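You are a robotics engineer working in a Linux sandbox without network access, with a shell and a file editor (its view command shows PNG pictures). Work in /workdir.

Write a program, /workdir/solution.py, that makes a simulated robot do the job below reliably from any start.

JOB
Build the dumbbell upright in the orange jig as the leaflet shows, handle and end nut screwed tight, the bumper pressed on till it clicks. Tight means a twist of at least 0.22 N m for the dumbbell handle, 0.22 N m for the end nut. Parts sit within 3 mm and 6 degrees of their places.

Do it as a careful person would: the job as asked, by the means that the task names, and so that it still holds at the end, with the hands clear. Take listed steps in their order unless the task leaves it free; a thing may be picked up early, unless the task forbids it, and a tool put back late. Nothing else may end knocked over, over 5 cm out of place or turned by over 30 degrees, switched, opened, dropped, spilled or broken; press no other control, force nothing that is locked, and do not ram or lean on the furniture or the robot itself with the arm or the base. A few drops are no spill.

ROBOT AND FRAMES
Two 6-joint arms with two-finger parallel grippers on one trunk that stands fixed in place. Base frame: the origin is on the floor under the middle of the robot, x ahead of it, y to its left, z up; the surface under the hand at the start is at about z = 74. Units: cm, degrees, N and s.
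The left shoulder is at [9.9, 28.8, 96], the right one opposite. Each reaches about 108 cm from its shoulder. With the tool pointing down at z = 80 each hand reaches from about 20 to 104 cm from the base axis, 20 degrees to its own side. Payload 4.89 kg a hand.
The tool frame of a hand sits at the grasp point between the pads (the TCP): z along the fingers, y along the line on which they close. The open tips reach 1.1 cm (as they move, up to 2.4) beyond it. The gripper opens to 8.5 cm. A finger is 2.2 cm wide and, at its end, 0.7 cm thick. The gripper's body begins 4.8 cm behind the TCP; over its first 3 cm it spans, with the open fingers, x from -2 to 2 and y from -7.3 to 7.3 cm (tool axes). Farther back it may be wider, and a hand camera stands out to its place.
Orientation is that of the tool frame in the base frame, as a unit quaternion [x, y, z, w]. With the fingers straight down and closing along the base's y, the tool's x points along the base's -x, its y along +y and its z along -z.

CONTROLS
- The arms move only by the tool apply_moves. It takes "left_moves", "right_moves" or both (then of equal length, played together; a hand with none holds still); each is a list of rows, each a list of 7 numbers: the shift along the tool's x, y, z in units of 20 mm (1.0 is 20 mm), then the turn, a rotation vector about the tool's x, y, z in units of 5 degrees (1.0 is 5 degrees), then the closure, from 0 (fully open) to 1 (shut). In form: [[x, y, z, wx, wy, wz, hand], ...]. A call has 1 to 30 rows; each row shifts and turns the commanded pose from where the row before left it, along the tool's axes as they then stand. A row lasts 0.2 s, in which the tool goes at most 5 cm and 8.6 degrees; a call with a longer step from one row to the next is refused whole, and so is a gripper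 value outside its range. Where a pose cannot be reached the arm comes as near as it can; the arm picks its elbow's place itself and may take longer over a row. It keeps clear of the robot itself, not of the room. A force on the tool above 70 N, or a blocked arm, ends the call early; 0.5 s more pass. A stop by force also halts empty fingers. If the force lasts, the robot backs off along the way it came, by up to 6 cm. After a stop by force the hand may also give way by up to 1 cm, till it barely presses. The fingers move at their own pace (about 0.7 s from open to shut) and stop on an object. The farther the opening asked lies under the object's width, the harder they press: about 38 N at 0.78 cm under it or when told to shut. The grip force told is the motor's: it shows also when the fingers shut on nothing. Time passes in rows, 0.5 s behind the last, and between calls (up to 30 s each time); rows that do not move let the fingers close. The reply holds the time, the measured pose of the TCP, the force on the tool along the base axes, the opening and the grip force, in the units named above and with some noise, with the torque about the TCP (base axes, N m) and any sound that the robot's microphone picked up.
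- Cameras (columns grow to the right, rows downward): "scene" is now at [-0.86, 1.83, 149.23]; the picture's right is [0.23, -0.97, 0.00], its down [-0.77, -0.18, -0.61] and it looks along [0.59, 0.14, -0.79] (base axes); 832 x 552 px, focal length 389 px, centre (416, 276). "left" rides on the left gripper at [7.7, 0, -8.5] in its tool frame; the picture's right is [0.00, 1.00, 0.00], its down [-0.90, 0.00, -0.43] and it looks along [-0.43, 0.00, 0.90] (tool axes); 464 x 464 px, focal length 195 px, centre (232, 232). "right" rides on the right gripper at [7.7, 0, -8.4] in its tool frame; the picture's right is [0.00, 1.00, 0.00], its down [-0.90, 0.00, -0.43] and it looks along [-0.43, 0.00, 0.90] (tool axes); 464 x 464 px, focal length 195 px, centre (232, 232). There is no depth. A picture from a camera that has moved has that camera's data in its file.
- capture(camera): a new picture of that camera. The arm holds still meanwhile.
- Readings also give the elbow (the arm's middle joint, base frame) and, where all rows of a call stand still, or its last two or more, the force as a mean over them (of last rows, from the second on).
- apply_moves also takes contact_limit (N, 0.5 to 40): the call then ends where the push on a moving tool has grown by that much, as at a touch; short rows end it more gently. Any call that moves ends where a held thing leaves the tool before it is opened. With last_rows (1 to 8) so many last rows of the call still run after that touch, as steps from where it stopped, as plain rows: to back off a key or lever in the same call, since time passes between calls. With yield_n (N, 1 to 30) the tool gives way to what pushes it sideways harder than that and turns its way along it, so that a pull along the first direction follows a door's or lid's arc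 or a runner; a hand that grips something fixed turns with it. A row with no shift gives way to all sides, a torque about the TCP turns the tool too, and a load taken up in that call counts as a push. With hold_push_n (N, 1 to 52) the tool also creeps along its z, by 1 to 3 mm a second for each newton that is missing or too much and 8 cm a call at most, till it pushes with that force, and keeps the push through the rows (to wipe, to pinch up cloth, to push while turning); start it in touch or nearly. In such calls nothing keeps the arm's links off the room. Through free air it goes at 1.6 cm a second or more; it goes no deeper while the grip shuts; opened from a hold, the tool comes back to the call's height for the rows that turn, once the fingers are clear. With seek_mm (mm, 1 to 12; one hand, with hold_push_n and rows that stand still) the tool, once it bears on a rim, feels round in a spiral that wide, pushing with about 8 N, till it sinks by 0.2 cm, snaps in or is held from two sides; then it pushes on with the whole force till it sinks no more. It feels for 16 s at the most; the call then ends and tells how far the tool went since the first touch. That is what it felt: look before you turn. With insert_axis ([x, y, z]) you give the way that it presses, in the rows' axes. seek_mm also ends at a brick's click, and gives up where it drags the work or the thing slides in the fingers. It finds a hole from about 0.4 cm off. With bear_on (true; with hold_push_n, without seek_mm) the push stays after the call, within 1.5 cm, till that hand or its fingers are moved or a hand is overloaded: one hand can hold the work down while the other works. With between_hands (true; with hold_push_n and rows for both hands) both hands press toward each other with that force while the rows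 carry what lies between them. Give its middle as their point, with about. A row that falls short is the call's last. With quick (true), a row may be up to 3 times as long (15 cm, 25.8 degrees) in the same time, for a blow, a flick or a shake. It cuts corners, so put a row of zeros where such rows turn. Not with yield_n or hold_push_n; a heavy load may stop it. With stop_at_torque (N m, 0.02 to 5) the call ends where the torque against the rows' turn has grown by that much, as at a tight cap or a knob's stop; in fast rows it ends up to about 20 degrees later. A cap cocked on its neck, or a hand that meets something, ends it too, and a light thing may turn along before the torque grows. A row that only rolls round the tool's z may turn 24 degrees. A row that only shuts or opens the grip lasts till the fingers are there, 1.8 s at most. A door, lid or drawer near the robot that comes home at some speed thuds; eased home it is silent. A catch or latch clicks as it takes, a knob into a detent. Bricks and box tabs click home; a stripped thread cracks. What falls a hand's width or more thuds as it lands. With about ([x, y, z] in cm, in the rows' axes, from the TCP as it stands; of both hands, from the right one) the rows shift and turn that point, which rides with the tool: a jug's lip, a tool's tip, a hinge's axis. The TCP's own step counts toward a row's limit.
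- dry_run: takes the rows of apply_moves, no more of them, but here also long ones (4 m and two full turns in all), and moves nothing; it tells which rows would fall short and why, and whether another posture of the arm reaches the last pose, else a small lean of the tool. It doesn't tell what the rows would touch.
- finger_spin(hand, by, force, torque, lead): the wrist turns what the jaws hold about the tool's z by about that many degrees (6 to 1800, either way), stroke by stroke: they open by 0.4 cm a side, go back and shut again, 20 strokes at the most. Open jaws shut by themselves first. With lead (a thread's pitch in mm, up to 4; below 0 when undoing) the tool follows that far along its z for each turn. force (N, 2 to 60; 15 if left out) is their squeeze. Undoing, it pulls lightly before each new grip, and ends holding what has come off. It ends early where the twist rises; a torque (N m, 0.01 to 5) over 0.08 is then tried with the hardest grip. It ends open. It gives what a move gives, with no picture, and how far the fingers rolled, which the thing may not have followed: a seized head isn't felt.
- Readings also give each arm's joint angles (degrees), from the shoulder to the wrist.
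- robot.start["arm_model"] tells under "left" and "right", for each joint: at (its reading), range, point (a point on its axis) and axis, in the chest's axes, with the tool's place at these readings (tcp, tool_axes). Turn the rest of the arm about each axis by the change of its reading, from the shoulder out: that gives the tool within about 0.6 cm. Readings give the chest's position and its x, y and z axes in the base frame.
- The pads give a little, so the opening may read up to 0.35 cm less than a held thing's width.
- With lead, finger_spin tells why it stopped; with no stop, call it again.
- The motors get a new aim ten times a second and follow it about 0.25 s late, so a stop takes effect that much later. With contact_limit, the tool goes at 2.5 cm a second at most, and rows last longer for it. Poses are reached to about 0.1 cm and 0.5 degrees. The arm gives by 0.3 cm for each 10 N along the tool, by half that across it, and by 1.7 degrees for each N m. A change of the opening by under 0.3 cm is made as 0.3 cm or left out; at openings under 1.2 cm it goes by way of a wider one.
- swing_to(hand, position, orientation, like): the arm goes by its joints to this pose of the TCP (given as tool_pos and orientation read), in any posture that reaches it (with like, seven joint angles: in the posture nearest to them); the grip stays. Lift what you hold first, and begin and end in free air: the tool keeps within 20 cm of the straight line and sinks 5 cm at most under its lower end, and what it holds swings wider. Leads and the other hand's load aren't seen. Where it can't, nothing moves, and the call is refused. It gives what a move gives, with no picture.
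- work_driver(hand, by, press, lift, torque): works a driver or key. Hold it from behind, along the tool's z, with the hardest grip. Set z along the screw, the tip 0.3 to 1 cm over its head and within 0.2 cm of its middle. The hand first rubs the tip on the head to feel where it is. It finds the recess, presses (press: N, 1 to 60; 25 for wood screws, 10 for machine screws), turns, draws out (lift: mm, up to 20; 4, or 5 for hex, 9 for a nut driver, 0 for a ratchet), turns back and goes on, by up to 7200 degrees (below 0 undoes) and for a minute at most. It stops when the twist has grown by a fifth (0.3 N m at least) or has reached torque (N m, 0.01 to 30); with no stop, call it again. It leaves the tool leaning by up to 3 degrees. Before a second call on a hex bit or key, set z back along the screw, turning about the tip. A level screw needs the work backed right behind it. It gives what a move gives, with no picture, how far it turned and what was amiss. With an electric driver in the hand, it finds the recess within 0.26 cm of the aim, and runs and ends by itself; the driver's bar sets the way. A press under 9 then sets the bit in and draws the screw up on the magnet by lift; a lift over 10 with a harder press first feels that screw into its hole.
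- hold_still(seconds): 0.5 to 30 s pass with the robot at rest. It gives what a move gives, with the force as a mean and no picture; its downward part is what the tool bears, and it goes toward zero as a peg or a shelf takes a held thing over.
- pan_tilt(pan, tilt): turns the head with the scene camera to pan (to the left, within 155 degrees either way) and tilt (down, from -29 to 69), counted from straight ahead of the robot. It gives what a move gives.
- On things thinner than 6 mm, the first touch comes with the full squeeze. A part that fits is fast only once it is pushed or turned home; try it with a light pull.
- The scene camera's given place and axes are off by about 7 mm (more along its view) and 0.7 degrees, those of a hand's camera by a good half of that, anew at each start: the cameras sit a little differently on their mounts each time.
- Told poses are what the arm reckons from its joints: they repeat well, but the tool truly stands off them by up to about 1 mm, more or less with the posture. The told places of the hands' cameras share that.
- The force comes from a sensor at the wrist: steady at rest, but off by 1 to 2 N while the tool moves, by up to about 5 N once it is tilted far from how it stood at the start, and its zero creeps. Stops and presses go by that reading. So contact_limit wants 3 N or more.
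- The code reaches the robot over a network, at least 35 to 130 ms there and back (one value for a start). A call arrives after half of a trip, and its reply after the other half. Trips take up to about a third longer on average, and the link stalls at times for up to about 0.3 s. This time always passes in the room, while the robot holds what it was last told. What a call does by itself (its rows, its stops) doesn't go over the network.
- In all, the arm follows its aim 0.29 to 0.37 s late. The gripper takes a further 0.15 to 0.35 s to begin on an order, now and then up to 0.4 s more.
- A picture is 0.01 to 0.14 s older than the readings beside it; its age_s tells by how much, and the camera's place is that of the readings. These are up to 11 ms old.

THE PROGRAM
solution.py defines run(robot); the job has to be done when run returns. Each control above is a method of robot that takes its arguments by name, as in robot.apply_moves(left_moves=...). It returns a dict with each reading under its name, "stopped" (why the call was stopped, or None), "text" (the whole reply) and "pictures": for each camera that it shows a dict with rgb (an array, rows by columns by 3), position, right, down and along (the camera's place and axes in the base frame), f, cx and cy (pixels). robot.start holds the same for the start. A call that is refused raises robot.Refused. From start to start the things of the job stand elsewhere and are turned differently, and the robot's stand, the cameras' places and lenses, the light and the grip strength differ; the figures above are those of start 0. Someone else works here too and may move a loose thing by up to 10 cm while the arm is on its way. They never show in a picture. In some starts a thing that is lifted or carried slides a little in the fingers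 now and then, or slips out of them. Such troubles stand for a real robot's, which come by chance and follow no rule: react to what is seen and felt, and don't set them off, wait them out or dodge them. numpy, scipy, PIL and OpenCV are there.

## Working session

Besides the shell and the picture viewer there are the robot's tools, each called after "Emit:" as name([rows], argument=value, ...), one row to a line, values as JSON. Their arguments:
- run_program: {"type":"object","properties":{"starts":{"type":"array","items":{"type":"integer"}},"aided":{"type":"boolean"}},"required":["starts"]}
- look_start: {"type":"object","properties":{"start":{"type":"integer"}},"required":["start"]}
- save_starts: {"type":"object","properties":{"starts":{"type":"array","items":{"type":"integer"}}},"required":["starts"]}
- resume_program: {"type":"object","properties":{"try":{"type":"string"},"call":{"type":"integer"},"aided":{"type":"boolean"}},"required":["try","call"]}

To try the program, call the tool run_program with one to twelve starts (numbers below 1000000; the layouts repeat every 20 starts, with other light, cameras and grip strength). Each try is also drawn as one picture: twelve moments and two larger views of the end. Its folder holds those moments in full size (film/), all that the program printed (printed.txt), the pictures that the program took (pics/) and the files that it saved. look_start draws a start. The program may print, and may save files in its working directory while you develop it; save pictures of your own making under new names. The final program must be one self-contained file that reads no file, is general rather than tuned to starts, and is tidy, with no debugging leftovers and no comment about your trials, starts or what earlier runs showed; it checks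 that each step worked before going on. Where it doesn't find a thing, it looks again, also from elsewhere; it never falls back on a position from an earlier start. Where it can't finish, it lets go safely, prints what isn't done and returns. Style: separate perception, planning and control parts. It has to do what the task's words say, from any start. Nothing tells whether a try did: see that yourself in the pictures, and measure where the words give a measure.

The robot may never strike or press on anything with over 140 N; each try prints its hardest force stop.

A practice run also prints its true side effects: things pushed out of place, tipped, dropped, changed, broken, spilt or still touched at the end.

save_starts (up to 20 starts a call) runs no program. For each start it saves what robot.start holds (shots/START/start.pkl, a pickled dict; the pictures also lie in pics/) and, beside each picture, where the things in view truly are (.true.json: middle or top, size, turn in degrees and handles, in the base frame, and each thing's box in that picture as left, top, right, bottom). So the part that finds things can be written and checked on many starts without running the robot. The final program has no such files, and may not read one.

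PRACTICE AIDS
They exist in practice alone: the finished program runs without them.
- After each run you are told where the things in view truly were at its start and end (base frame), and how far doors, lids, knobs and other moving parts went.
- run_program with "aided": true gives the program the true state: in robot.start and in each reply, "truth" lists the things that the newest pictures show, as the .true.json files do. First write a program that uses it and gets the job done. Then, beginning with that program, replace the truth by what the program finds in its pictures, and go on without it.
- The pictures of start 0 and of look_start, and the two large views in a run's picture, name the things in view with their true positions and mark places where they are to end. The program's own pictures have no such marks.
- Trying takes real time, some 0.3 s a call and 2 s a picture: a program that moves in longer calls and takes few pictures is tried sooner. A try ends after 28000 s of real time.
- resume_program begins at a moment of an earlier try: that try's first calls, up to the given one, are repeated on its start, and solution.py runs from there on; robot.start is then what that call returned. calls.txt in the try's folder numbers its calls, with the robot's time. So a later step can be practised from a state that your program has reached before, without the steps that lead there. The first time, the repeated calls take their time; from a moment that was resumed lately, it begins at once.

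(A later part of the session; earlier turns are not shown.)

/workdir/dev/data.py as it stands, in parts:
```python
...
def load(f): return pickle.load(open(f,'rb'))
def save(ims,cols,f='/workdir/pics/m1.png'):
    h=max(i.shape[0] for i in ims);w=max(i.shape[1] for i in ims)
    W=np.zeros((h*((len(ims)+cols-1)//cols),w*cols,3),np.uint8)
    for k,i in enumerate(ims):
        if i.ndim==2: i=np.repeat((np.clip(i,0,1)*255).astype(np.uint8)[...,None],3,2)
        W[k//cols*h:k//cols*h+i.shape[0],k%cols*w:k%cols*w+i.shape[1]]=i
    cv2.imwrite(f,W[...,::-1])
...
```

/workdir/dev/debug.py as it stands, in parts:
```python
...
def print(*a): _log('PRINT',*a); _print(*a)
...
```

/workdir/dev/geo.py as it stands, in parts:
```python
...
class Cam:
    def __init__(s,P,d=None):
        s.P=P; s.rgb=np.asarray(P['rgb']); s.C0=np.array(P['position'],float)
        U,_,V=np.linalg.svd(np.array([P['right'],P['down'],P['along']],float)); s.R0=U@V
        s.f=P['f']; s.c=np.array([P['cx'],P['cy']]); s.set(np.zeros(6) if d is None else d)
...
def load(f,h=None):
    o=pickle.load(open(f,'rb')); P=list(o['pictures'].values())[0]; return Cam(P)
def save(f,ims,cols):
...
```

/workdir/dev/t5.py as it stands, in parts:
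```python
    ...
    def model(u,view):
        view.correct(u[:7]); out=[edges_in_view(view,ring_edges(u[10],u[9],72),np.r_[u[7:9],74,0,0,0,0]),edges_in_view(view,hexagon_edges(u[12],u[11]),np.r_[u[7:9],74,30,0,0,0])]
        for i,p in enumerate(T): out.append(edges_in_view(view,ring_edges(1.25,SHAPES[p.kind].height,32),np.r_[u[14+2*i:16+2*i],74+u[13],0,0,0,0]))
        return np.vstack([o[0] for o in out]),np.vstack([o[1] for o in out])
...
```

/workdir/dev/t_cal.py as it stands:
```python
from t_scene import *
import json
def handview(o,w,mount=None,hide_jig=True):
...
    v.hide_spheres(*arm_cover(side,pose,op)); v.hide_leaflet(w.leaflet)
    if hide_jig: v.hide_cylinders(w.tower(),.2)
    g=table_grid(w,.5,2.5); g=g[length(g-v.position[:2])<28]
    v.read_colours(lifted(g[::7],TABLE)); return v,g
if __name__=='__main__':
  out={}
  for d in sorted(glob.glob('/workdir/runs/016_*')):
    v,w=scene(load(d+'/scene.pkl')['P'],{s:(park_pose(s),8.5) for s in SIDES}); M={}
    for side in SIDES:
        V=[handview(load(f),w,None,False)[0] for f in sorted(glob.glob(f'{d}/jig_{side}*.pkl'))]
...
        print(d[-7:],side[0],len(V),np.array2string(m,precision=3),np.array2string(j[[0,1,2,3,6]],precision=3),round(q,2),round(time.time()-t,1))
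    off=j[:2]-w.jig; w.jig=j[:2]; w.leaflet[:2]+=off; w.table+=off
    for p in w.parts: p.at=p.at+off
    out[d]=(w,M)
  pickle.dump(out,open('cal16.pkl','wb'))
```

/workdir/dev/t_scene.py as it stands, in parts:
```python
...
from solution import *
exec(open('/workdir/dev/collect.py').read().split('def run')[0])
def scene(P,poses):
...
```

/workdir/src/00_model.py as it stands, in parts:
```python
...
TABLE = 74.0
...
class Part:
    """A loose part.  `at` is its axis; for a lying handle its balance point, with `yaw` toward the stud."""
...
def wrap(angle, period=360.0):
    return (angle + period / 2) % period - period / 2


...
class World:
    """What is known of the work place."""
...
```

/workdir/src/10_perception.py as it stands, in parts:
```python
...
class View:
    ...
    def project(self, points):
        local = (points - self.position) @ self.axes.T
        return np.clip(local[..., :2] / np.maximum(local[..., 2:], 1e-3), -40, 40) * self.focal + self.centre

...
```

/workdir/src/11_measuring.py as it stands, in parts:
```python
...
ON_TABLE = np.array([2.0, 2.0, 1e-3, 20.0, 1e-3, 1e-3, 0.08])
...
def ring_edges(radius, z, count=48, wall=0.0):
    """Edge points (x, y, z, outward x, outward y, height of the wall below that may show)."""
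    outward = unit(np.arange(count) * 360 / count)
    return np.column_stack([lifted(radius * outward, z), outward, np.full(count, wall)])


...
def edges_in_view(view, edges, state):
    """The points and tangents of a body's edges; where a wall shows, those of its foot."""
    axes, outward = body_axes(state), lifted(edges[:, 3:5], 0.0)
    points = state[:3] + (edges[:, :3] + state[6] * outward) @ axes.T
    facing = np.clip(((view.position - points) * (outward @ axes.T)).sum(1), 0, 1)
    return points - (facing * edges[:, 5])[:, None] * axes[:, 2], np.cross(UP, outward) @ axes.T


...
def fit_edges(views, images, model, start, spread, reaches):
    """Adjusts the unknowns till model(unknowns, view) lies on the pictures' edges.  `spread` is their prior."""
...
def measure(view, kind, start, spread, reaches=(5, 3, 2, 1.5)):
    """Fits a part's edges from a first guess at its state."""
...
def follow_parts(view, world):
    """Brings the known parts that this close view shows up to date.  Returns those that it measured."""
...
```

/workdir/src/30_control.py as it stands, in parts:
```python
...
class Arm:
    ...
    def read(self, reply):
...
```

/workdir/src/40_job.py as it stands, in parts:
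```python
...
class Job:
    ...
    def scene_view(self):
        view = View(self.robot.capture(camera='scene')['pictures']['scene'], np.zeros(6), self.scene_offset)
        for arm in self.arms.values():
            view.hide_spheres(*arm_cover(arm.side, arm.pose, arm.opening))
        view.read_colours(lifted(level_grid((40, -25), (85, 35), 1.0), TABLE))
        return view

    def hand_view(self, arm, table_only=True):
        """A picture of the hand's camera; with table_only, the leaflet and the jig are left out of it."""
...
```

```bash
cd /workdir && cat runs/017_start23/log.txt | cut -c1-260 | head -90; grep -v view runs/017_start22/log.txt | cut -c1-260 | head -70
```

```text
   6.6 c7 take_stock
   6.6 c7   parts gre[69.5 -7.5]0.96 gre[ 80.1 -17. ]0.89 yel[62.5 13.6]0.93 yel[79.2 19.6]0.81 blu[56.3 -6.9]0.99 blu[ 89.  -10.2]0.95 red[77.8 -5. ]0.98 red[73.4 32.7]0.98 han[ 68.7 -24.2]0.99 hea[56.8 30.9]0.92 nut[ 81.5 -32.3]0.94 bum[57.1  6.1]0.72
   6.6 c7 calibrate
  12.2 c9   view 2
  14.9 c11   view 3
  17.3 c13   view 4
  19.8 c15   view 5
  21.9 c17   view 6
  24.8 c19   view 7
  26.7 c21   view 8
  29.4 c23   view 9
  37.5 c26   view 10
  40.2 c28   view 11
  42.5 c30   view 12
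  45.0 c32   view 13
  47.1 c34   view 14
  50.0 c36   view 15
  51.9 c38   view 16
  54.6 c40   view 17
  54.6 c40   cal [67.75  3.77] 90.72 [(array([-0.07,  0.04, -0.47, -0.46,  0.25,  0.62]), array([0.  , 0.  , 0.04])), (array([-0.12, -0.3 , -0.35,  0.03, -0.45, -0.3 ]), array([-0.06, -0.02, -0.05]))]
  54.6 c40 take head [54.8  31.48] left [54.8  31.48 79.05  3.41  0.  ] 5.40 8.85
  63.1 c43   view 18
  70.7 c47   took [55.4  31.91] 0.60 [55.42 31.96 79.14  3.87  0.  ] 8.85 1.16
  73.9 c49   view 19
  73.9 c49 held head [0.18 0.56 0.11] [ 6.68 13.   -5.25 -0.02] 0.83
  78.1 c52   ! left stopped in row 5 (left hand): the force on the tool changed by as much as was asked; the commanded pose now lies on the row's line, as far along as the tool got  [67.5   3.29 81.02]
  78.1 c52 touch head (0, 0) 1.14 1.30 [ 0.   0.  -1.5] [0.02 0.05]
  84.2 c57   ! left stopped in row 5 (left hand): the force on the tool changed by as much as was asked; the commanded pose now lies on the row's line, as far along as the tool got  [67.32  3.36 81.03]
  84.2 c57 touch head (0.2, 0) 1.15 1.30 [ 0.5 -1.4 -0.6] [-0.02 -0.03]
  88.1 c60   ! left stopped in row 5 (left hand): the force on the tool changed by as much as was asked; the commanded pose now lies on the row's line, as far along as the tool got  [67.62  3.1  81.03]
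  88.1 c60 touch head (-0.2, 0) 1.15 1.30 [ 0.6 -1.  -1.8] [0.01 0.  ]
  92.1 c63   ! left stopped in row 5 (left hand): the force on the tool changed by as much as was asked; the commanded pose now lies on the row's line, as far along as the tool got  [67.65  3.4  81.02]
  92.1 c63 touch head (0, 0.2) 1.14 1.30 [ 0.2  0.2 -0.4] [0.03 0.02]
  97.1 c67   ! left stopped in row 5 (left hand): the force on the tool changed by as much as was asked; the commanded pose now lies on the row's line, as far along as the tool got  [67.32  3.04 81.01]
  97.1 c67 touch head (0, -0.2) 1.13 1.30 [ 0.9 -0.6 -1.9] [-0.01 -0.07]
  98.2 c68 PRINT step 1: the head part does not go on
  98.2 c68 recover
  98.2 c68 set_down left
 104.0 c71   ! left stopped in row 6 (left hand): the force on the tool changed by as much as was asked; the commanded pose now lies on the row's line, as far along as the tool got  [57.03 23.59 79.03]
 107.0 c73   put [57.02 23.61]
 109.8 c75   view 20
 109.8 c75 take_stock
 109.8 c75   parts gre[67.5 -6.9]0.96 gre[ 78.1 -16.4]0.90 yel[60.6 14.2]0.93 yel[77.2 20.2]0.81 blu[54.4 -6.3]0.99 blu[87.  -9.5]0.95 red[75.7 -4.5]0.98 red[71.4 33.3]0.97 han[ 66.7 -23.5]1.00 hea[56.3 23.3]0.92 nut[ 79.6 -31.7]0.95 bum[55.2  6.7]0.72
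 109.8 c75 take head [56.28 23.34] left [56.28 23.34 79.05 -5.89  0.  ] 5.40 4.72
 113.1 c77   view 21
 120.5 c81   took [57.07 23.68] 0.73 [57.08 23.79 79.05 -5.43  0.  ] 4.63 1.16
 123.1 c83   view 22
 123.1 c83 held head [0.13 0.38 0.08] [ 3.82  7.88 -5.34 -0.02] 0.72
 128.0 c87   ! left stopped in row 2 (left hand): the force on the tool changed by as much as was asked; the commanded pose now lies on the row's line, as far along as the tool got  [67.59  3.4  82.18]
 128.0 c87 touch head (0, 0) 2.42 1.30 [ 1.1 -1.1 -0.5] [ 0.02 -0.01]
 131.2 c90   ! left stopped in row 3 (left hand): the force on the tool changed by as much as was asked; the commanded pose now lies on the row's line, as far along as the tool got  [67.4   3.56 82.16]
 131.2 c90 touch head (0.2, 0) 2.40 1.30 [ 0.2 -0.6 -1.2] [-0.03  0.01]
 135.5 c94   ! left stopped in row 2 (left hand): the force on the tool changed by as much as was asked; the commanded pose now lies on the row's line, as far along as the tool got  [67.66  3.3  82.16]
 135.5 c94 touch head (-0.2, 0) 2.40 1.30 [ 0.3 -0.4 -1.1] [-0.06  0.03]
 141.0 c99   ! left stopped in row 2 (left hand): the force on the tool changed by as much as was asked; the commanded pose now lies on the row's line, as far along as the tool got  [67.75  3.53 82.16]
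 141.0 c99 touch head (0, 0.2) 2.40 1.30 [ 0.3 -1.3 -0.6] [ 0.04 -0.03]
 144.3 c102   ! left stopped in row 3 (left hand): the force on the tool changed by as much as was asked; the commanded pose now lies on the row's line, as far along as the tool got  [67.38  3.25 82.15]
 144.3 c102 touch head (0, -0.2) 2.39 1.30 [-0.1  0.  -0.8] [-0.05 -0.02]
 145.2 c103 PRINT step 1: the head part does not go on
 145.2 c103 recover
 145.2 c103 set_down left
 150.3 c106   ! left stopped in row 5 (left hand): the force on the tool changed by as much as was asked; the commanded pose now lies on the row's line, as far along as the tool got  [57.08 23.66 80.17]
 156.0 c110   ! left stopped in row 4 (left hand): the force on the tool changed by as much as was asked; the commanded pose now lies on the row's line, as far along as the tool got  [49.57 16.08 80.4 ]
 161.6 c114   ! left stopped in row 4 (left hand): the force on the tool changed by as much as was asked; the commanded pose now lies on the row's line, as far along as the tool got  [47.01  6.14 80.37]
 167.8 c118   ! left stopped in row 4 (left hand): the force on the tool changed by as much as was asked; the commanded pose now lies on the row's line, as far along as the tool got  [47.02 26.09 80.36]
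 169.1 c119 PRINT stopped: there is no free place for the head part
 169.1 c119 PRINT not fitted: head, green, yellow, blue, red, handle, red, blue, yellow, green, nut, bumper
   6.9 c7 take_stock
   6.9 c7   parts gre[47.3 -2. ]0.99 gre[ 61.  -15.3]0.97 yel[36.3 29.4]0.98 yel[66.2 10.3]0.92 blu[ 49.9 -10.8]0.99 blu[64.8 -3. ]0.99 red[56.9 37.7]0.99 red[70.2 31.3]0.99 han[ 88.8 -15.3]0.84 hea[54.5 26.2]0.96 nut[39.1 11.5]0.99 bum[ 68.7 -27.6]0.72
   6.9 c7 calibrate
  55.2 c40   cal [57.83  3.81] 89.88 [(array([ 0.07,  0.33,  0.41, -0.1 , -0.11, -0.54]), array([ 0.,  0., -0.])), (array([-0.29,  0.03,  0.2 , -0.29, -0.12, -0.44]), array([0.03, 0.05, 0.01]))]
  55.2 c40 take head [54.27 25.97] left [54.27 25.97 79.05 -3.09  0.  ] 5.40 5.63
  71.3 c47   took [54.6 26.1] 0.81 [54.66 26.15 79.05 -2.93  0.  ] 5.32 1.16
  74.0 c49 held head [0.4  0.06 0.15] [-1.45 -0.11  6.28 -0.03] 0.74
  79.5 c53   ! left stopped in row 5 (left hand): the force on the tool changed by as much as was asked; the commanded pose now lies on the row's line, as far along as the tool got  [58.17  3.6  81.03]
  79.5 c53 touch head (0, 0) 1.20 1.30 [ 0.1  0.5 -1.8] [-0.09 -0.05]
  83.4 c56   ! left stopped in row 5 (left hand): the force on the tool changed by as much as was asked; the commanded pose now lies on the row's line, as far along as the tool got  [58.09  3.7  80.95]
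  83.4 c56 touch head (0.2, 0) 1.12 1.30 [ 0.2  0.  -1.8] [0.02 0.01]
  88.5 c60   ! left stopped in row 5 (left hand): the force on the tool changed by as much as was asked; the commanded pose now lies on the row's line, as far along as the tool got  [58.46  3.61 80.99]
  88.5 c60 touch head (-0.2, 0) 1.16 1.30 [ 0.4  0.  -1. ] [0. 0.]
  92.4 c63   ! left stopped in row 5 (left hand): the force on the tool changed by as much as was asked; the commanded pose now lies on the row's line, as far along as the tool got  [58.32  3.85 81.  ]
  92.4 c63 touch head (0, 0.2) 1.17 1.30 [ 0.1 -0.3 -0.9] [0.02 0.01]
  96.3 c66   ! left stopped in row 5 (left hand): the force on the tool changed by as much as was asked; the commanded pose now lies on the row's line, as far along as the tool got  [58.17  3.48 80.99]
  96.3 c66 touch head (0, -0.2) 1.16 1.30 [ 0.3 -0.5 -1.4] [-0.05  0.03]
  97.5 c67 PRINT step 1: the head part does not go on
  97.5 c67 recover
  97.5 c67 set_down left
 103.1 c70   ! left stopped in row 6 (left hand): the force on the tool changed by as much as was asked; the commanded pose now lies on the row's line, as far along as the tool got  [51.61 22.93 79.  ]
 106.6 c72   put [51.54 22.89]
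 109.4 c74 take_stock
 109.4 c74   parts gre[47.1 -2.2]0.99 gre[ 60.8 -15.5]0.97 yel[36.  29.2]0.99 yel[65.9 10. ]0.89 blu[ 49.7 -11. ]0.99 blu[64.5 -3.1]0.99 red[56.7 37.5]0.98 red[70.  31.1]0.98 han[ 88.5 -15.5]0.85 hea[51.2 22.9]0.91 nut[38.9 11.3]0.99 bum[ 68.4 -28.3]0.69
 109.4 c74 take head [51.2 22.9] left [51.2  22.9  79.05 -7.06  0.  ] 5.40 8.85
 120.2 c80   took [51.51 22.97] 0.71 [51.5  22.97 79.04 -6.93  0.  ] 8.85 1.16
 122.7 c82 held head [0.12 0.04 0.06] [-1.19 -0.76 -0.35 -0.01] 0.70
 126.6 c84   ! left stopped in row 6 (left hand): the force on the tool changed by as much as was asked; the commanded pose now lies on the row's line, as far along as the tool got  [57.86  3.83 79.66]
 126.6 c84 touch head (0, 0) -0.01 1.30 [-0.2  0.  -1.5] [0.05 0.02]
 129.7 c86 take green [ 60.79 -15.49] left [ 60.79 -15.49  76.3  -36.66   0.  ] 6.40 5.65
 139.5 c92 PRINT step 2: the fingers did not close on the green part
 139.5 c92 recover
 145.2 c95 take_stock
 145.2 c95   parts gre[47.1 -2.2]0.99 gre[ 67.1 -13.9]0.95 yel[36.  29.2]0.99 yel[65.9 10.1]0.90 blu[ 49.6 -11. ]0.99 blu[64.5 -3.1]0.99 red[56.7 37.4]0.99 red[70.  31.1]0.99 han[ 88.6 -15.5]0.87 nut[38.9 11.3]0.98 bum[ 68.3 -28.4]0.72
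 145.2 c95 take green [ 67.07 -13.86] right [ 67.07 -13.86  76.3   13.24   0.  ] 6.40 3.85
 164.4 c104   took [ 67.92 -13.52] 1.00 [ 67.97 -13.5   76.26 -32.61   0.  ] 5.03 4.69
 165.9 c105   ! left stopped in row 5 (left hand): the held thing left the tool; the commanded pose is now the measured one  [63.51 -1.19 81.1 ]
 165.9 c105 PRINT step 2: the green part slipped out of the fingers
 165.9 c105 recover
 169.7 c107 take_stock
 169.7 c107   parts gre[47.1 -2.2]0.99 gre[65.  -8.8]0.95 yel[36.  29.2]0.98 yel[65.9 10.1]0.89 blu[ 49.7 -11. ]0.99 blu[64.5 -3.1]0.99 red[56.7 37.5]0.99 red[69.9 31.1]0.98 han[ 88.6 -15.5]0.88 nut[38.9 11.4]0.98 bum[ 68.5 -27.8]0.70
 169.7 c107 take green [65.04 -8.76] left [ 65.04  -8.76  76.3  -80.78   0.  ] 6.40 2.75
 181.9 c113   took [65.85 -8.45] 1.00 [ 65.95  -8.44  76.35 -80.27   0.  ] 2.72 4.69
 183.7 c115 held green [-0.05 -0.02  0.11] [0.   0.42 0.58 0.02] 1.00
 189.6 c117   ! left stopped in row 16 (left hand): the force on the tool changed by as much as was asked; the commanded pose now lies on the row's line, as far along as the tool got  [57.89  3.76 78.72]
 189.6 c117 touch green (0, 0) 0.04 5.90 [-0.3 -0.2  1.6] [ 0.06 -0.04]
 192.5 c119 take yellow [36.04 29.24] right [36.04 29.24 76.23 57.15  0.  ] 6.80 6.03
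 208.0 c126   took [36.39 29.05] 1.00 [36.38 28.97 76.11 56.86  0.  ] 6.03 5.07
 209.5 c127   ! right stopped in row 4 (right hand): the held thing left the tool; the commanded pose is now the measured one  [46.08 20.35 80.9 ]
 209.5 c127 PRINT step 3: the yellow part slipped out of the fingers
 209.5 c127 recover
 213.7 c129 take_stock
 213.7 c129   parts gre[47.1 -2.2]0.99 yel[42.  24.3]0.98 yel[65.9 10. ]0.89 blu[ 49.6 -11. ]0.99 blu[64.5 -3.1]0.99 red[56.7 37.5]0.99 red[70.  31.1]0.98 han[ 88.5 -15.5]0.87 nut[38.9 11.3]0.99 bum[ 68.3 -28.4]0.71
 213.7 c129 take yellow [41.97 24.32] right [41.97 24.32 76.23 51.29  0.  ] 6.80 6.03
 232.8 c138   took [42.31 24.3 ] 1.00 [42.3  24.27 76.26 -6.61  0.  ] 5.80 5.07
 238.0 c142 held yellow [-0.05 -0.02  0.11] [ 0.   -0.08  1.14  0.02] 0.98
 238.0 c142 stack [ 0.05 -0.01] 0.03 0.93
 243.3 c144   ! left stopped in row 14 (left hand): the force on the tool changed by as much as was asked; the commanded pose now lies on the row's line, as far along as the tool got  [57.94  3.77 79.68]
 243.3 c144 touch yellow (0, 0) 0.09 4.90 [-0.4  0.1 -0.7] [ 0.06 -0.03]
 246.3 c146 take blue [ 49.65 -10.97] left [ 49.65 -10.97  76.15 -39.25   0.  ] 7.20 4.07
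 256.5 c152   took [ 50.5  -10.75] 1.00 [ 50.49 -10.7   76.16 -38.66   0.  ] 4.07 5.44
 258.8 c154 held blue [-0.06 -0.04  0.18] [0.   0.04 0.6  0.02] 1.00
 258.8 c154 stack [ 0.06 -0.03] 0.03 0.90
 263.8 c156   ! left stopped in row 12 (left hand): the force on the tool changed by as much as was asked; the commanded pose now lies on the row's line, as far along as the tool got  [57.86  3.76 80.63]
 263.8 c156 touch blue (0, 0) 0.02 3.78 [-0.2 -0.4 -1.3] [ 0.01 -0.03]
 266.5 c158 take red [56.66 37.48] left [56.66 37.48 76.06 10.17  0.  ] 7.60 5.86
 276.4 c164   took [56.67 37.4 ] 1.00 [56.7  37.4  76.01 10.09  0.  ] 5.86 5.88
 279.7 c166 held red [-0.23 -0.01  0.19] [0.   0.03 0.42 0.03] 1.00
 279.7 c166 stack [ 0.09 -0.07] 0.02 1.00
 284.3 c168   ! left stopped in row 9 (left hand): the force on the tool changed by as much as was asked; the commanded pose now lies on the row's line, as far along as the tool got  [57.82  3.79 81.69]
```

```bash
cd /workdir && cat dev/data.py dev/mont.py; sed -n 1,60p dev/t7.py; ls runs/017_start23/pics | head -50; cat runs/017_start23/calls.txt | head -8 | cut -c1-200
```

```text
import sys,glob,pickle,time,importlib,numpy as np,cv2,os
sys.path.insert(0,'/workdir')
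np.set_printoptions(suppress=True,precision=2,linewidth=200)
def load(f): return pickle.load(open(f,'rb'))
def save(ims,cols,f='/workdir/pics/m1.png'):
    h=max(i.shape[0] for i in ims);w=max(i.shape[1] for i in ims)
    W=np.zeros((h*((len(ims)+cols-1)//cols),w*cols,3),np.uint8)
    for k,i in enumerate(ims):
        if i.ndim==2: i=np.repeat((np.clip(i,0,1)*255).astype(np.uint8)[...,None],3,2)
        W[k//cols*h:k//cols*h+i.shape[0],k%cols*w:k%cols*w+i.shape[1]]=i
    cv2.imwrite(f,W[...,::-1])
if os.path.exists('/workdir/pics/m1.png'): os.remove('/workdir/pics/m1.png')
import sys
from PIL import Image, ImageDraw
# usage: mont.py out cols scale [crop l,t,r,b | -] rot files...
out,cols,sc,crop,rot=sys.argv[1],int(sys.argv[2]),float(sys.argv[3]),sys.argv[4],int(sys.argv[5]); fs=sys.argv[6:]
ims=[]
for f in fs:
    im=Image.open(f).convert('RGB')
    if crop!='-': im=im.crop(tuple(map(int,crop.split(','))))
    im=im.resize((int(im.width*sc),int(im.height*sc)),Image.LANCZOS).rotate(rot)
    ImageDraw.Draw(im).text((3,3),'/'.join(f.split('/')[-3::2]),fill=(255,255,0)); ims.append(im)
w=max(i.width for i in ims);h=max(i.height for i in ims)
W=Image.new('RGB',(w*cols,h*((len(ims)+cols-1)//cols)))
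for k,im in enumerate(ims): W.paste(im,((k%cols)*w,(k//cols)*h))
W.save(out)
from t_cal import *
import solution as S
C=load('cal16.pkl'); L=[]
def overlay(v,P,sc=5,size=250):
    uv=v.project(P); c=(uv.min(0)+uv.max(0))/2; h=int(max((uv.max(0)-uv.min(0)).max()/2+6,20)); sc=size/(2*h)
    l,t=(c-h).astype(int); M=np.array([[sc,0,(-l+.5)*sc-.5],[0,sc,(-t+.5)*sc-.5]])
    im=cv2.warpAffine(v.rgb,M,(size,size),flags=cv2.INTER_CUBIC).clip(0,255).astype(np.uint8)
    for u in ((uv-[l,t]+.5)*sc-.5).round().astype(int): im[max(u[1],0):u[1]+2,max(u[0],0):u[0]+2]=(0,255,255)
    return im
last={}
orig=S.fit_edges
def spy(views,images,model,*a):
    f=orig(views,images,model,*a); last['P']=model(f.state,views[0])[0]; last['f']=f; return f
S.fit_edges=spy
if __name__=='__main__':
  for d,(w,M) in C.items():
    for f in sorted(glob.glob(d+'/look*.pkl')):
        o=load(f); v,g=handview(o,w,M[o['arm'][0]]); kind=f[:-4].split('_')[-1]
        p=min((p for p in find_parts(v,g,w) if p.kind==kind),key=lambda p:length(p.at-o['arm'][4][:2]))
        q=measure_on_table(v,p); L.append((kind if kind not in DISCS else 'disc',q,overlay(v,last['P']),last['f'].state[-1],kind))
        if kind in PLAIN_KINDS: print(kind,{k:round(float(x),2) for k,x in plain_evidence(v,p.at).items()},round(last['f'].state[-1],2))
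  print([(l[4][0],round(float(l[3]),2),round(float(l[1]),2)) for l in L if l[0] in('disc','handle')])
  save([l[2] for l in L if l[0]=='handle']+[l[2] for l in sorted([l for l in L if l[0]=='disc'],key=lambda l:l[1])[:6]]+[l[2] for l in L if l[0]=='head'][:3]+[l[2] for l in L if l[0]=='nut'][:3],6)
000_left.json
000_left.png
000_right.json
000_right.png
000_scene.json
000_scene.png
006_scene.json
006_scene.png
009_left.json
009_left.png
011_left.json
011_left.png
014_left.json
014_left.png
016_left.json
016_left.png
018_left.json
018_left.png
021_left.json
021_left.png
023_left.json
023_left.png
025_left.json
025_left.png
029_right.json
029_right.png
032_right.json
032_right.png
034_right.json
034_right.png
036_right.json
036_right.png
039_right.json
039_right.png
041_right.json
041_right.png
043_right.json
043_right.png
046_right.json
046_right.png
050_left.json
050_left.png
058_left.json
058_left.png
090_scene.json
090_scene.png
092_left.json
092_left.png
099_left.json
099_left.png
1 1.6 s apply_moves
2 3.7 s apply_moves
3 4.6 s apply_moves
4 6.6 s apply_moves
5 6.7 s capture
6 12.2 s apply_moves
7 12.3 s capture
8 14.9 s apply_moves
```

```bash
cd /workdir && grep -n -A40 "stand_handle" runs/017_start21/log.txt | cut -c1-220 | head -70; grep -A14 "stand_handle" runs/017_start22/log.txt | cut -c1-220 | head -40
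```

```text
78: 217.8 c132 stand_handle handle [71.49 16.87]
79- 217.8 c132 take handle [71.49 16.87] right [71.49 16.87 77.05 61.21  0.  ] 5.40 1.52
80- 226.0 c135   view 32
81- 234.3 c139   took [71.64 16.79] 0.80 [71.52 16.75 76.98 62.98  0.  ] 1.52 2.79
82- 234.3 c139 set_down right
83- 244.8 c143   ! right stopped in row 6 (right hand): the force on the tool changed by as much as was asked; the commanded pose now lies on the row's line, as far along as the tool got  [76.48 -6.77 77.09]
84- 248.0 c145   put [76.51 -6.76]
85: 248.0 c145 stand_handle handle [76.51 -6.76]
86- 248.0 c145 take handle [76.51 -6.76] left [76.69 -6.01 76.73 76.77 45.  ] 5.40 2.27
87- 256.4 c148   view 33
88- 264.7 c152   took [76.97 -7.01] 0.83 [77.16 -6.25 76.71 76.48 45.  ] 1.88 2.75
89- 264.7 c152 set_down left
90- 267.8 c154   ! left stopped in row 5 (left hand): the held thing left the tool; the commanded pose is now the measured one heard: thud [76.86 -6.3  86.13]
91- 267.8 c154 PRINT step 6: the handle part slipped out of the fingers
92- 267.8 c154 recover
93- 272.0 c156   view 34
94- 272.0 c156 take_stock
95- 272.0 c156   parts gre[ 65.8 -24.6]0.96 yel[53.2 25.5]0.94 blu[47.9 -4.3]0.99 red[43.  21.8]0.99 han[76.  -7.6]0.96 nut[53.1  5.1]0.97 bum[62.3 -1.6]0.79
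96: 272.0 c156 stand_handle handle [75.97 -7.56]
97- 272.0 c156 take handle [75.97 -7.56] right [75.97 -7.56 77.05 65.86  0.  ] 5.40 6.85
98- 276.8 c158   view 35
99- 285.4 c162   took [77.05 -7.37] 0.85 [76.95 -7.38 76.98 65.16  0.  ] 6.85 2.79
100- 285.4 c162 set_down right
101- 290.3 c165   ! right stopped in row 6 (right hand): the force on the tool changed by as much as was asked; the commanded pose now lies on the row's line, as far along as the tool got  [76.5  -6.78 76.99]
102- 293.4 c167   put [76.51 -6.76]
103: 293.4 c167 stand_handle handle [76.51 -6.76]
104- 293.4 c167 take handle [76.51 -6.76] left [76.69 -6.01 76.73 76.77 45.  ] 5.40 2.27
105- 301.6 c170   view 36
106- 309.7 c174   took [76.7 -6.9] 0.83 [76.9  -6.2  76.64 76.1  45.  ] 1.99 2.72
107- 309.7 c174 set_down left
108- 319.5 c178   ! left stopped in row 6 (left hand): the force on the tool changed by as much as was asked; the commanded pose now lies on the row's line, as far along as the tool got  [75.82 -6.47 81.35]
109- 322.6 c180   put [76.51 -6.76]
110- 322.6 c180 take handle [76.51 -6.76] right [76.51 -6.76 88.4  86.77  0.  ] 5.40 14.06
111- 330.4 c183   view 37
112- 330.4 c183 PRINT step 6: the handle part is not where it was
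113- 330.4 c183 recover
114- 334.4 c185   view 38
115- 334.4 c185 take_stock
116- 334.4 c185   parts gre[ 65.8 -24.6]0.97 yel[53.2 25.5]0.94 blu[47.9 -4.3]0.99 red[43.  21.8]0.99 han[74.3 -6.9]0.74 nut[53.2  5.1]0.97 bum[62.3 -1.6]0.77
117- 334.4 c185 take handle [74.32 -6.93] left [74.32 -6.93 88.4  43.56  0.  ] 5.40 13.88
118- 339.0 c187   view 39
119- 339.0 c187 PRINT step 6: the handle part is not where it was
120- 339.0 c187 recover
121- 343.0 c189   view 40
122- 343.0 c189 take_stock
123- 343.0 c189   parts gre[ 65.8 -24.6]0.96 yel[53.2 25.5]0.94 blu[47.9 -4.2]0.99 red[43.  21.8]0.99 han[74.3 -6.9]0.74 nut[53.1  5.1]0.98 bum[62.3 -1.6]0.77
124- 343.0 c189 take handle [74.34 -6.91] left [74.34 -6.91 88.4  43.59  0.  ] 5.40 13.89
125- 347.6 c191   view 41
126- 347.6 c191 PRINT step 6: the handle part is not where it was
127- 347.6 c191 recover
128- 351.6 c193   view 42
129- 351.6 c193 take_stock
130- 351.6 c193   parts gre[ 65.8 -24.6]0.96 yel[53.2 25.5]0.94 blu[47.9 -4.3]0.99 red[42.9 21.8]0.99 han[74.3 -6.9]0.75 nut[53.2  5.1]0.98 bum[62.2 -1.6]0.79
131- 351.6 c193 take handle [74.34 -6.91] left [74.34 -6.91 88.4  43.59  0.  ] 5.40 13.93
132- 356.1 c195   view 43
133- 356.1 c195 PRINT step 6: the handle part is not where it was
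134- 356.1 c195 recover
135- 360.1 c197   view 44
136- 360.1 c197 take_stock
137- 360.1 c197   parts gre[ 65.8 -24.6]0.96 yel[53.2 25.5]0.94 blu[47.9 -4.3]0.99 red[43.  21.8]0.99 han[74.4 -6.9]0.75 nut[53.1  5.1]0.98 bum[62.3 -1.6]0.79
138- 360.1 c197 take handle [74.36 -6.87] right [74.36 -6.87 88.4  87.16  0.  ] 5.40 13.89
139- 364.5 c199   view 45
140- 364.5 c199 PRINT step 6: the handle part is not where it was
141- 364.5 c199 recover
142- 368.3 c201   view 46
143- 368.3 c201 take_stock
 287.0 c170 stand_handle handle [ 88.52 -15.52]
 287.0 c170 take handle [ 88.52 -15.52] right [ 88.52 -15.52  77.05  14.21   0.  ] 5.40 6.85
 294.9 c173   view 39
 303.2 c177   took [ 88.22 -15.31] 0.85 [ 88.3  -15.29  76.97  14.02   0.  ] 6.85 2.79
 303.2 c177 set_down right
 311.2 c180   ! right stopped in row 6 (right hand): the force on the tool changed by as much as was asked; the commanded pose now lies on the row's line, as far along as the tool got  [ 71.57 -17.11  76.98]
 314.1 c182   put [ 71.54 -17.11]
 314.1 c182 stand_handle handle [ 71.54 -17.11]
 314.1 c182 take handle [ 71.54 -17.11] right [ 71.81 -16.38  76.73  69.78  45.  ] 5.40 0.48
 322.1 c185   view 40
 331.4 c189   took [ 71.83 -17.2 ] 0.85 [ 72.05 -16.47  76.71  70.    45.  ] 0.31 2.75
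 331.4 c189 set_down right
 340.2 c193   ! right stopped in row 6 (right hand): the force on the tool changed by as much as was asked; the commanded pose now lies on the row's line, as far along as the tool got  [ 70.77 -17.22  81.38]
 343.4 c195   put [ 71.54 -17.11]
 343.4 c195 take handle [ 71.54 -17.11] right [ 71.54 -17.11  88.4   79.78   0.  ] 5.40 14.55
 348.1 c198   view 41
 348.1 c198 PRINT step 6: the handle part is not where it was
 348.1 c198 recover
 351.7 c200   view 42
 351.7 c200 take_stock
 351.7 c200   parts gre[47.1 -2.2]0.99 yel[66.  10.1]0.88 blu[64.5 -3. ]0.99 red[70.  31.1]0.98 han[ 69.7 -17.3]0.74 nut[38.9 11.3]0.98 bum[ 68.4 -28.4]0.74
 351.7 c200 take handle [ 69.75 -17.33] right [ 69.75 -17.33  88.4   79.85   0.  ] 5.40 14.25
```

```bash
cd /workdir && cat > dev/v.py <<'EOF'
import sys,os,glob,pickle,numpy as np,cv2,types
sys.path.insert(0,'/workdir/dev')
from data import load,save
S=types.ModuleType('S'); sys.modules['S']=S
exec(compile(''.join(open(p).read() for p in sorted(glob.glob('/workdir/src/*.py'))),'S','exec'),S.__dict__)
globals().update({k:v for k,v in S.__dict__.items() if not k.startswith('__')})
class FakeArm:
    def __init__(s,side,t,o): s.side=side; s.pose,s.opening,s.position,s.axes=t[:4]; s.mount=o['mount']; s.offset=o['offset']; s.P=o['P']; s.hold=None
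    def picture(s): return s.P
class FakeRobot:
    def __init__(s,P): s.P=P
    def capture(s,camera): return {'pictures':{camera:s.P}}
def job_of(f):
    o=load(f); j=Job.__new__(Job); j.world=World(); j.world.__dict__.update(o['world']); j.world.parts=[Part(**{k:v for k,v in p.items() if k in Part.__dataclass_fields__}) for p in o['world']['parts']]
    j.arms={s:FakeArm(s,t,o) for s,t in o['arms'].items()}; j.robot=FakeRobot(o['P']); j.scene_offset=o['offset']; j.sides=['left','right']
    scene=o['P']['rgb'].shape[1]>600
    arm=None if scene else min(j.arms.values(),key=lambda a:np.linalg.norm(a.position-o['P']['position']))
    return j,arm
def vw(run,n,table_only=True):
    f=glob.glob(f'/workdir/runs/{run}/v{n:03d}.pkl')[0] if n is not None else run
    j,arm=job_of(f)
    return (j.scene_view() if arm is None else j.hand_view(arm,table_only)),j.world,arm
def overlay(v,Ps,size=300,pad=10,img=None):
    if not isinstance(Ps,list): Ps=[Ps]
    uv=v.project(Ps[0]); c=(uv.min(0)+uv.max(0))/2; h=int(max((uv.max(0)-uv.min(0)).max()/2+pad,20)); sc=size/(2*h)
    l,t=(c-h).astype(int); M=np.array([[sc,0,(-l+.5)*sc-.5],[0,sc,(-t+.5)*sc-.5]])
    src=v.rgb if img is None else np.repeat(img[...,None],3,2)
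    im=cv2.warpAffine(src,M,(size,size),flags=cv2.INTER_CUBIC).clip(0,255).astype(np.uint8)
    for P,col in zip(Ps,[(0,255,255),(255,0,255),(255,255,0)]):
        for u in ((v.project(P)-[l,t]+.5)*sc-.5).round().astype(int):
            if 0<=u[0]<size and 0<=u[1]<size: im[u[1]:u[1]+2,u[0]:u[0]+2]=col
    return im
last={}
_orig=S.fit_edges
def _spy(views,images,model,start,*a):
    f=_orig(views,images,model,start,*a); last['P']=model(f.state,views[0])[0]; last['P0']=model(start,views[0])[0]; last['f']=f; last['img']=images[0]; return f
S.fit_edges=_spy
def rgb(v): return v.rgb.astype(np.uint8)
def dim(v): return (v.rgb*(0.5+0.5*v.seen[...,None])).astype(np.uint8)
EOF
cat > /tmp/a.py <<'EOF'
from v import *
ims=[]
for run,n in [('017_start21',37),('017_start21',39),('017_start22',41),('017_start23',18),('017_start23',19),('017_start22',19)]:
    v,w,a=vw(run,n); ims.append(dim(v))
save(ims,3)
EOF
PYTHONPATH=dev python /tmp/a.py
```

```text
Traceback (most recent call last):
  File "/tmp/a.py", line 1, in <module>
    from v import *
  File "/workdir/dev/v.py", line 1, in <module>
    import sys,os,glob,pickle,numpy as np,cv2,types
ModuleNotFoundError: No module named 'cv2'
```

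View /workdir/pics/m1.png

```text
The path /workdir/pics/m1.png does not exist. Please provide a valid path.
```

View /workdir/pics/m1.png

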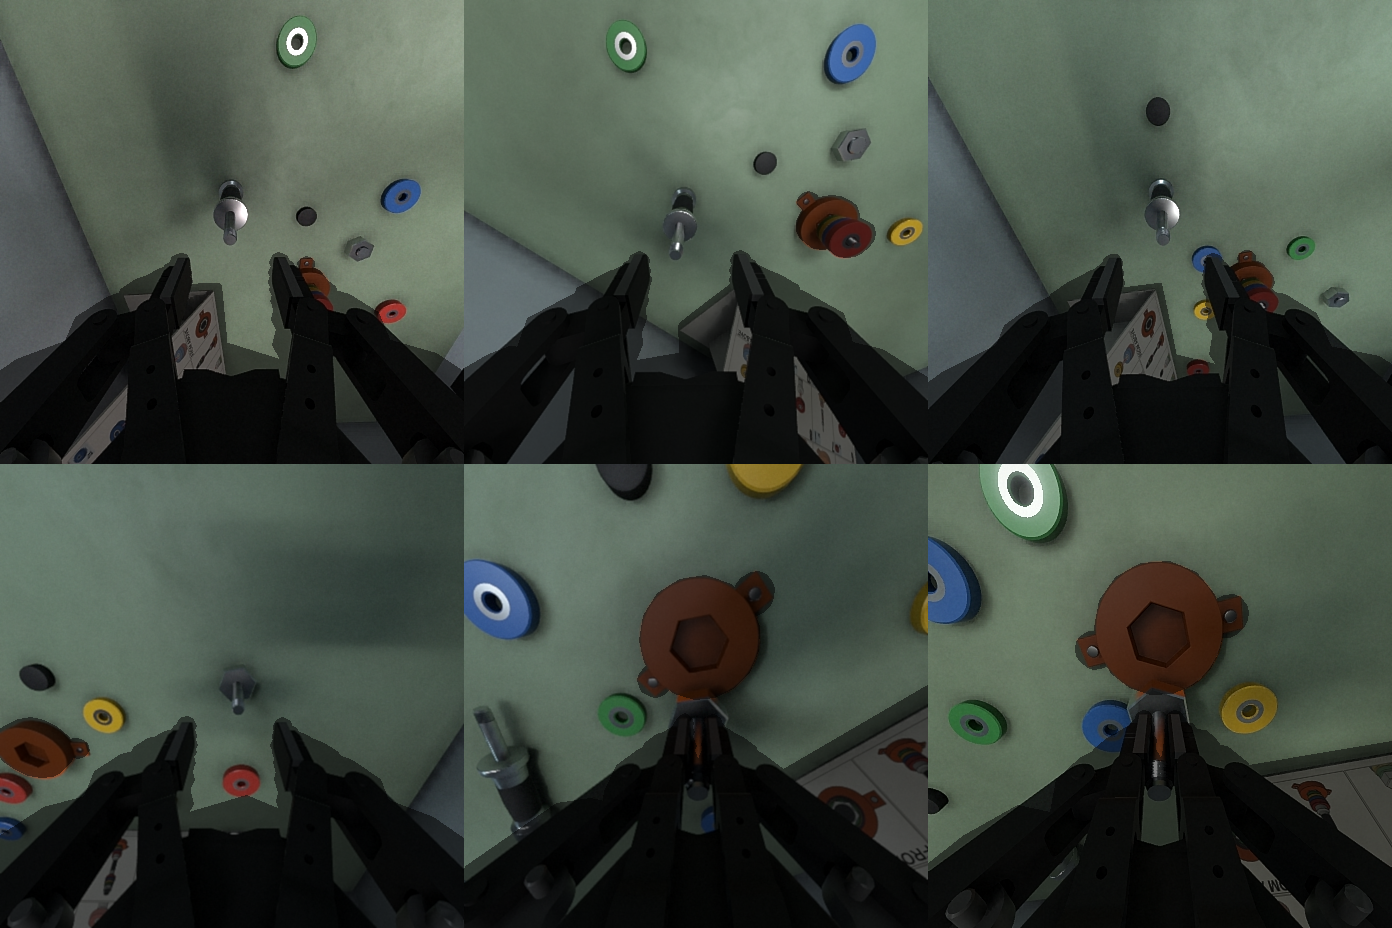

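```bash
cd /workdir && cat > /tmp/a.py <<'EOF'
from v import *
ims=[]; im2=[]
for run,n,t in [('017_start20',18,(62.7,31.7,178)),('017_start21',18,(64.9,22.5,130)),('017_start22',18,(54.5,26.0,159)),('017_start23',18,(55.6,31.9,-45))]:
    v,w,a=vw(run,n); p=[p for p in w.parts if p.kind=='head'][0]; w.parts=[p]
    follow_parts(v,w); print(p.at-t[:2],wrap(p.yaw-t[2],60),p.score,last['f'].state, a.pose)
    ims.append(overlay(v,last['P'],img=None,size=330,pad=14)); ims[-1]=(ims[-1].astype(float)*1.6).clip(0,255).astype(np.uint8); im2.append(overlay(v,last['P'],img=last['img']*4+60,size=330,pad=14))
for n in (19,22):
    v,w,a=vw('017_start23',n); im2.append(cv2.resize((v.rgb[190:355,150:315]*2.2).clip(0,255).astype(np.uint8),(330,330),interpolation=cv2.INTER_CUBIC))
save(ims+im2,4)
EOF
dev/py /tmp/a.py; cat shots/0/pics/000_scene.true.json | head -c 900
```

```text
[-0.08 -0.05] -0.5807895550646833 0.6041666666666666 [62.62 31.65 74.   -2.58  0.   -0.   -0.07] [62.17 31.24 88.05  2.71  0.  ]
[ 0.12 -0.29] 0.6940936553339299 0.6458333333333334 [65.02 22.21 74.   10.69  0.    0.    0.03] [64.4  22.3  88.05 58.88  0.  ]
[0.1 0.1] 1.4583325698392287 0.8125 [54.6  26.1  74.   40.46  0.    0.   -0.  ] [54.27 25.97 88.05 -3.09  0.  ]
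[-0.2   0.01] 0.14590570961334492 0.6041666666666666 [55.4  31.91 74.   15.15 -0.   -0.   -0.08] [54.8  31.48 88.05  3.41  0.  ]
{"time_s": 0.0, "things": [{"name": "studded head", "centre": [62.7, 31.7, 77.8], "size": [4.0, 4.6, 7.6], "yaw": 178.0, "tilt": 0, "foot_top_z": [74.0, 81.6], "box": [356, 223, 373, 252]}, {"name": "green weight disc", "centre": [91.4, -11.0, 74.5], "size": [4.7, 4.7, 1.0], "yaw": 171.0, "tilt": 0, "foot_top_z": [74.0, 75.0], "box": [529, 192, 546, 205]}, {"name": "yellow weight disc", "centre": [70.6, 38.7, 74.5], "size": [5.1, 5.1, 1.1], "yaw": 90.0, "tilt": 0, "foot_top_z": [74.0, 75.1], "box": [340, 212, 359, 227]}, {"name": "blue weight disc", "centre": [44.5, 18.1, 74.6], "size": [5.5, 5.5, 1.2], "yaw": 34.0, "tilt": 0, "foot_top_z": [74.0, 75.2], "box": [384, 301, 408, 324]}, {"name": "red weight disc", "centre": [45.3, 28.1, 74.7], "size": [5.9, 5.9, 1.4], "yaw": -100.0, "tilt": 0, "foot_top_z": [74.0, 75.4], "box": [342, 289, 369, 313]}, {"name": "red weight disc", "centre": [5
```

View /workdir/pics/m1.png

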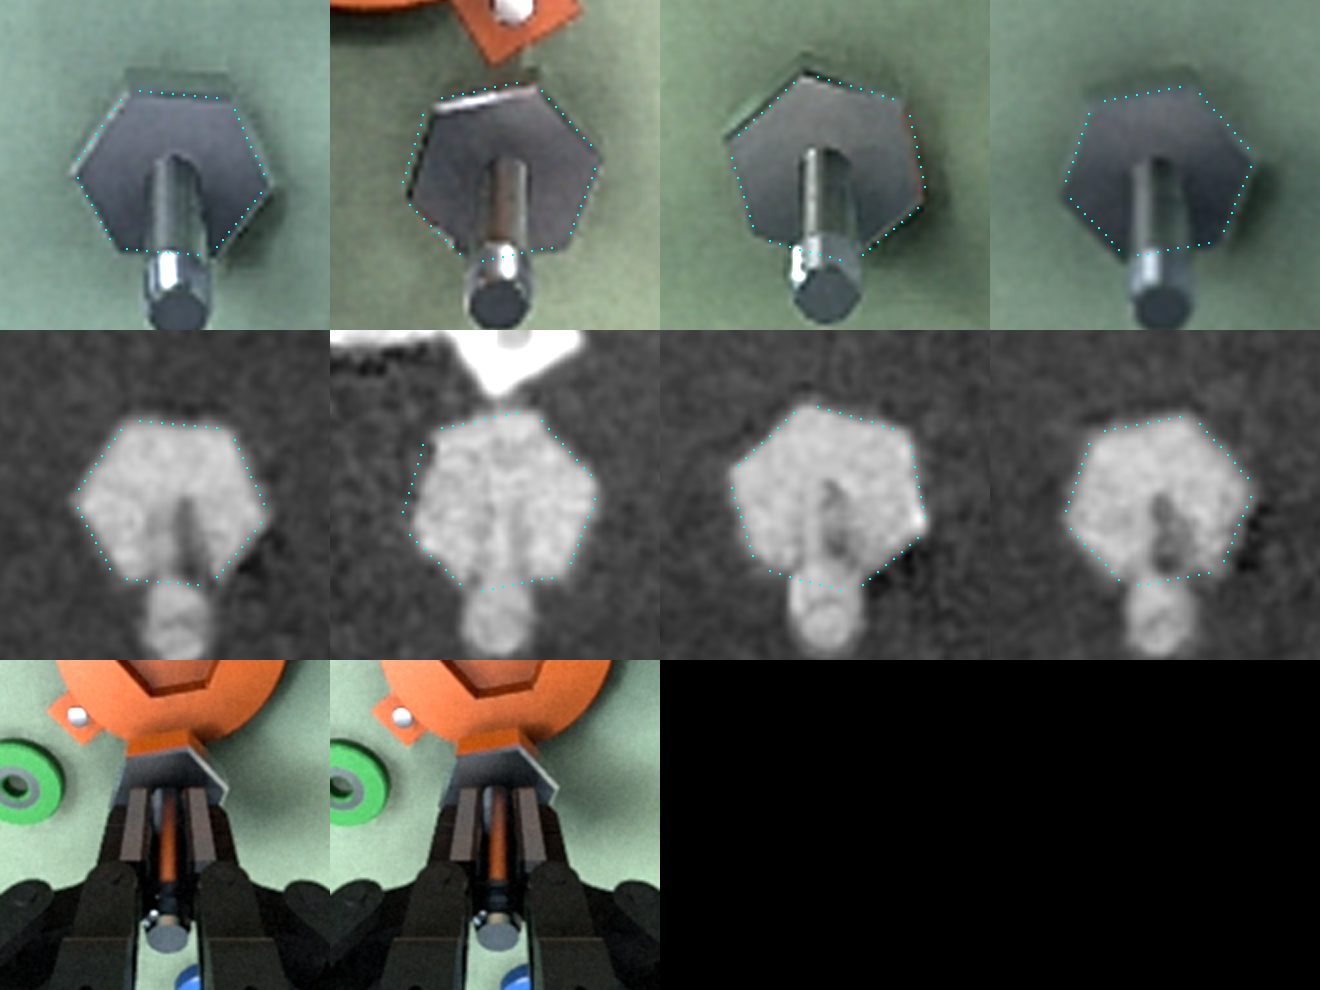

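```bash
cd /workdir && cat dev/t_cal.py | head -40; ls runs/016_start20/*.pkl | head -40 | xargs -n1 basename | tr '\n' ' '
```

```text
from t_scene import *
import json
def handview(o,w,mount=None,hide_jig=True):
    side,pos,axes,op,pose=o['arm']; v=View(o['P'],np.zeros(6) if mount is None else mount[0],0 if mount is None else mount[1])
    v.hide_spheres(*arm_cover(side,pose,op)); v.hide_leaflet(w.leaflet)
    if hide_jig: v.hide_cylinders(w.tower(),.2)
    g=table_grid(w,.5,2.5); g=g[length(g-v.position[:2])<28]
    v.read_colours(lifted(g[::7],TABLE)); return v,g
if __name__=='__main__':
  out={}
  for d in sorted(glob.glob('/workdir/runs/016_*')):
    v,w=scene(load(d+'/scene.pkl')['P'],{s:(park_pose(s),8.5) for s in SIDES}); M={}
    for side in SIDES:
        V=[handview(load(f),w,None,False)[0] for f in sorted(glob.glob(f'{d}/jig_{side}*.pkl'))]
        t=time.time(); m,j,q=calibrate(V,w.jig); M[side]=(m,np.array([0,0,74-j[2]]))
        print(d[-7:],side[0],len(V),np.array2string(m,precision=3),np.array2string(j[[0,1,2,3,6]],precision=3),round(q,2),round(time.time()-t,1))
    off=j[:2]-w.jig; w.jig=j[:2]; w.leaflet[:2]+=off; w.table+=off
    for p in w.parts: p.at=p.at+off
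    out[d]=(w,M)
  pickle.dump(out,open('cal16.pkl','wb'))
jig_left0.pkl jig_left1.pkl jig_left2.pkl jig_left3.pkl jig_left4.pkl jig_left5.pkl jig_left6.pkl jig_left7.pkl jig_right0.pkl jig_right1.pkl jig_right2.pkl jig_right3.pkl jig_right4.pkl look_left0_head.pkl look_left1_red.pkl look_left2_red.pkl look_left3_blue.pkl look_left4_nut.pkl look_left5_bumper.pkl look_right1_green.pkl look_right2_handle.pkl scene.pkl 
```

```bash
cd /workdir && cat > /tmp/a.py <<'EOF'
from v import *
import json
def truth(start,name):
    return [t for t in json.load(open(f'/workdir/shots/{start%20}/pics/000_scene.true.json'))['things'] if t['name']==name]
ims=[]
cases=[(f'017_start{s}',18,s) for s in (20,21,22,23)]
C=None
for run,n,s in cases:
    v,w,a=vw(run,n); t=truth(s,'studded head')[0]; p=[p for p in w.parts if p.kind=='head'][0]; w.parts=[p]
    follow_parts(v,w); e0=p.at-t['centre'][:2]
    edges=ring_edges(0.47,7.6,32)
    f=S.fit_edges([v],[v.rgb],lambda st,view:edges_in_view(view,edges,st),np.array([*p.at,TABLE,0,0,0,0.]),ON_TABLE,(4,3,2,1.5))
    print(e0,f.state[:2]-t['centre'][:2],f.state[6],f.quality)
    ims.append((overlay(v,last['P'],size=330,pad=3).astype(float)*1.5).clip(0,255).astype(np.uint8))
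for run,n in [('017_start21',37),('017_start21',39),('017_start22',41),('017_start22',43)]:
    v,w,a=vw(run,n); p=[p for p in w.parts if p.kind=='handle'][0]
    xy=np.array([76.4,-6.7]) if '21' in run else np.array([71.4,-17.2])
    f=measure(v,'handle',[*xy,TABLE,0,0,0,0],ON_TABLE); P=last['P']
    edges=ring_edges(0.47,17.45,32)
    g=S.fit_edges([v],[v.rgb],lambda st,view:edges_in_view(view,edges,st),np.array([*f.state[:2],TABLE,0,0,0,0.]),ON_TABLE,(4,3,2,1.5))
    print(f.state[:2]-xy,f.state[6],f.quality,g.state[:2]-xy,g.state[6],g.quality)
    ims.append((overlay(v,[P,last['P']],size=330,pad=22).astype(float)*1.3).clip(0,255).astype(np.uint8))
save(ims,4)
EOF
dev/py /tmp/a.py
```

```text
[-0.08 -0.05] [-0.02  0.01] 0.022547424072048718 0.875
[ 0.12 -0.29] [ 0.07 -0.11] 0.01591177446713544 0.9375
[0.1 0.1] [0.05 0.04] 0.04419947156640746 1.0
[-0.2   0.01] [-0.09  0.01] 0.008753787398272601 1.0
[ 0.13 -0.1 ] 0.02573822759659245 0.8333333333333334 [ 0.13 -0.22] 0.10965574830609093 0.625
[ 0.14 -0.1 ] -0.002676317488230802 0.6041666666666666 [ 0.05 -0.13] 0.008211632716665926 0.90625
[ 0.07 -0.03] 0.026263041319587947 0.7708333333333334 [ 0.02 -0.02] 0.0663534425985406 0.84375
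[ 0.03 -0.02] 0.028908835754062345 0.7291666666666666 [-0.01 -0.02] 0.059748883507865495 0.90625
```

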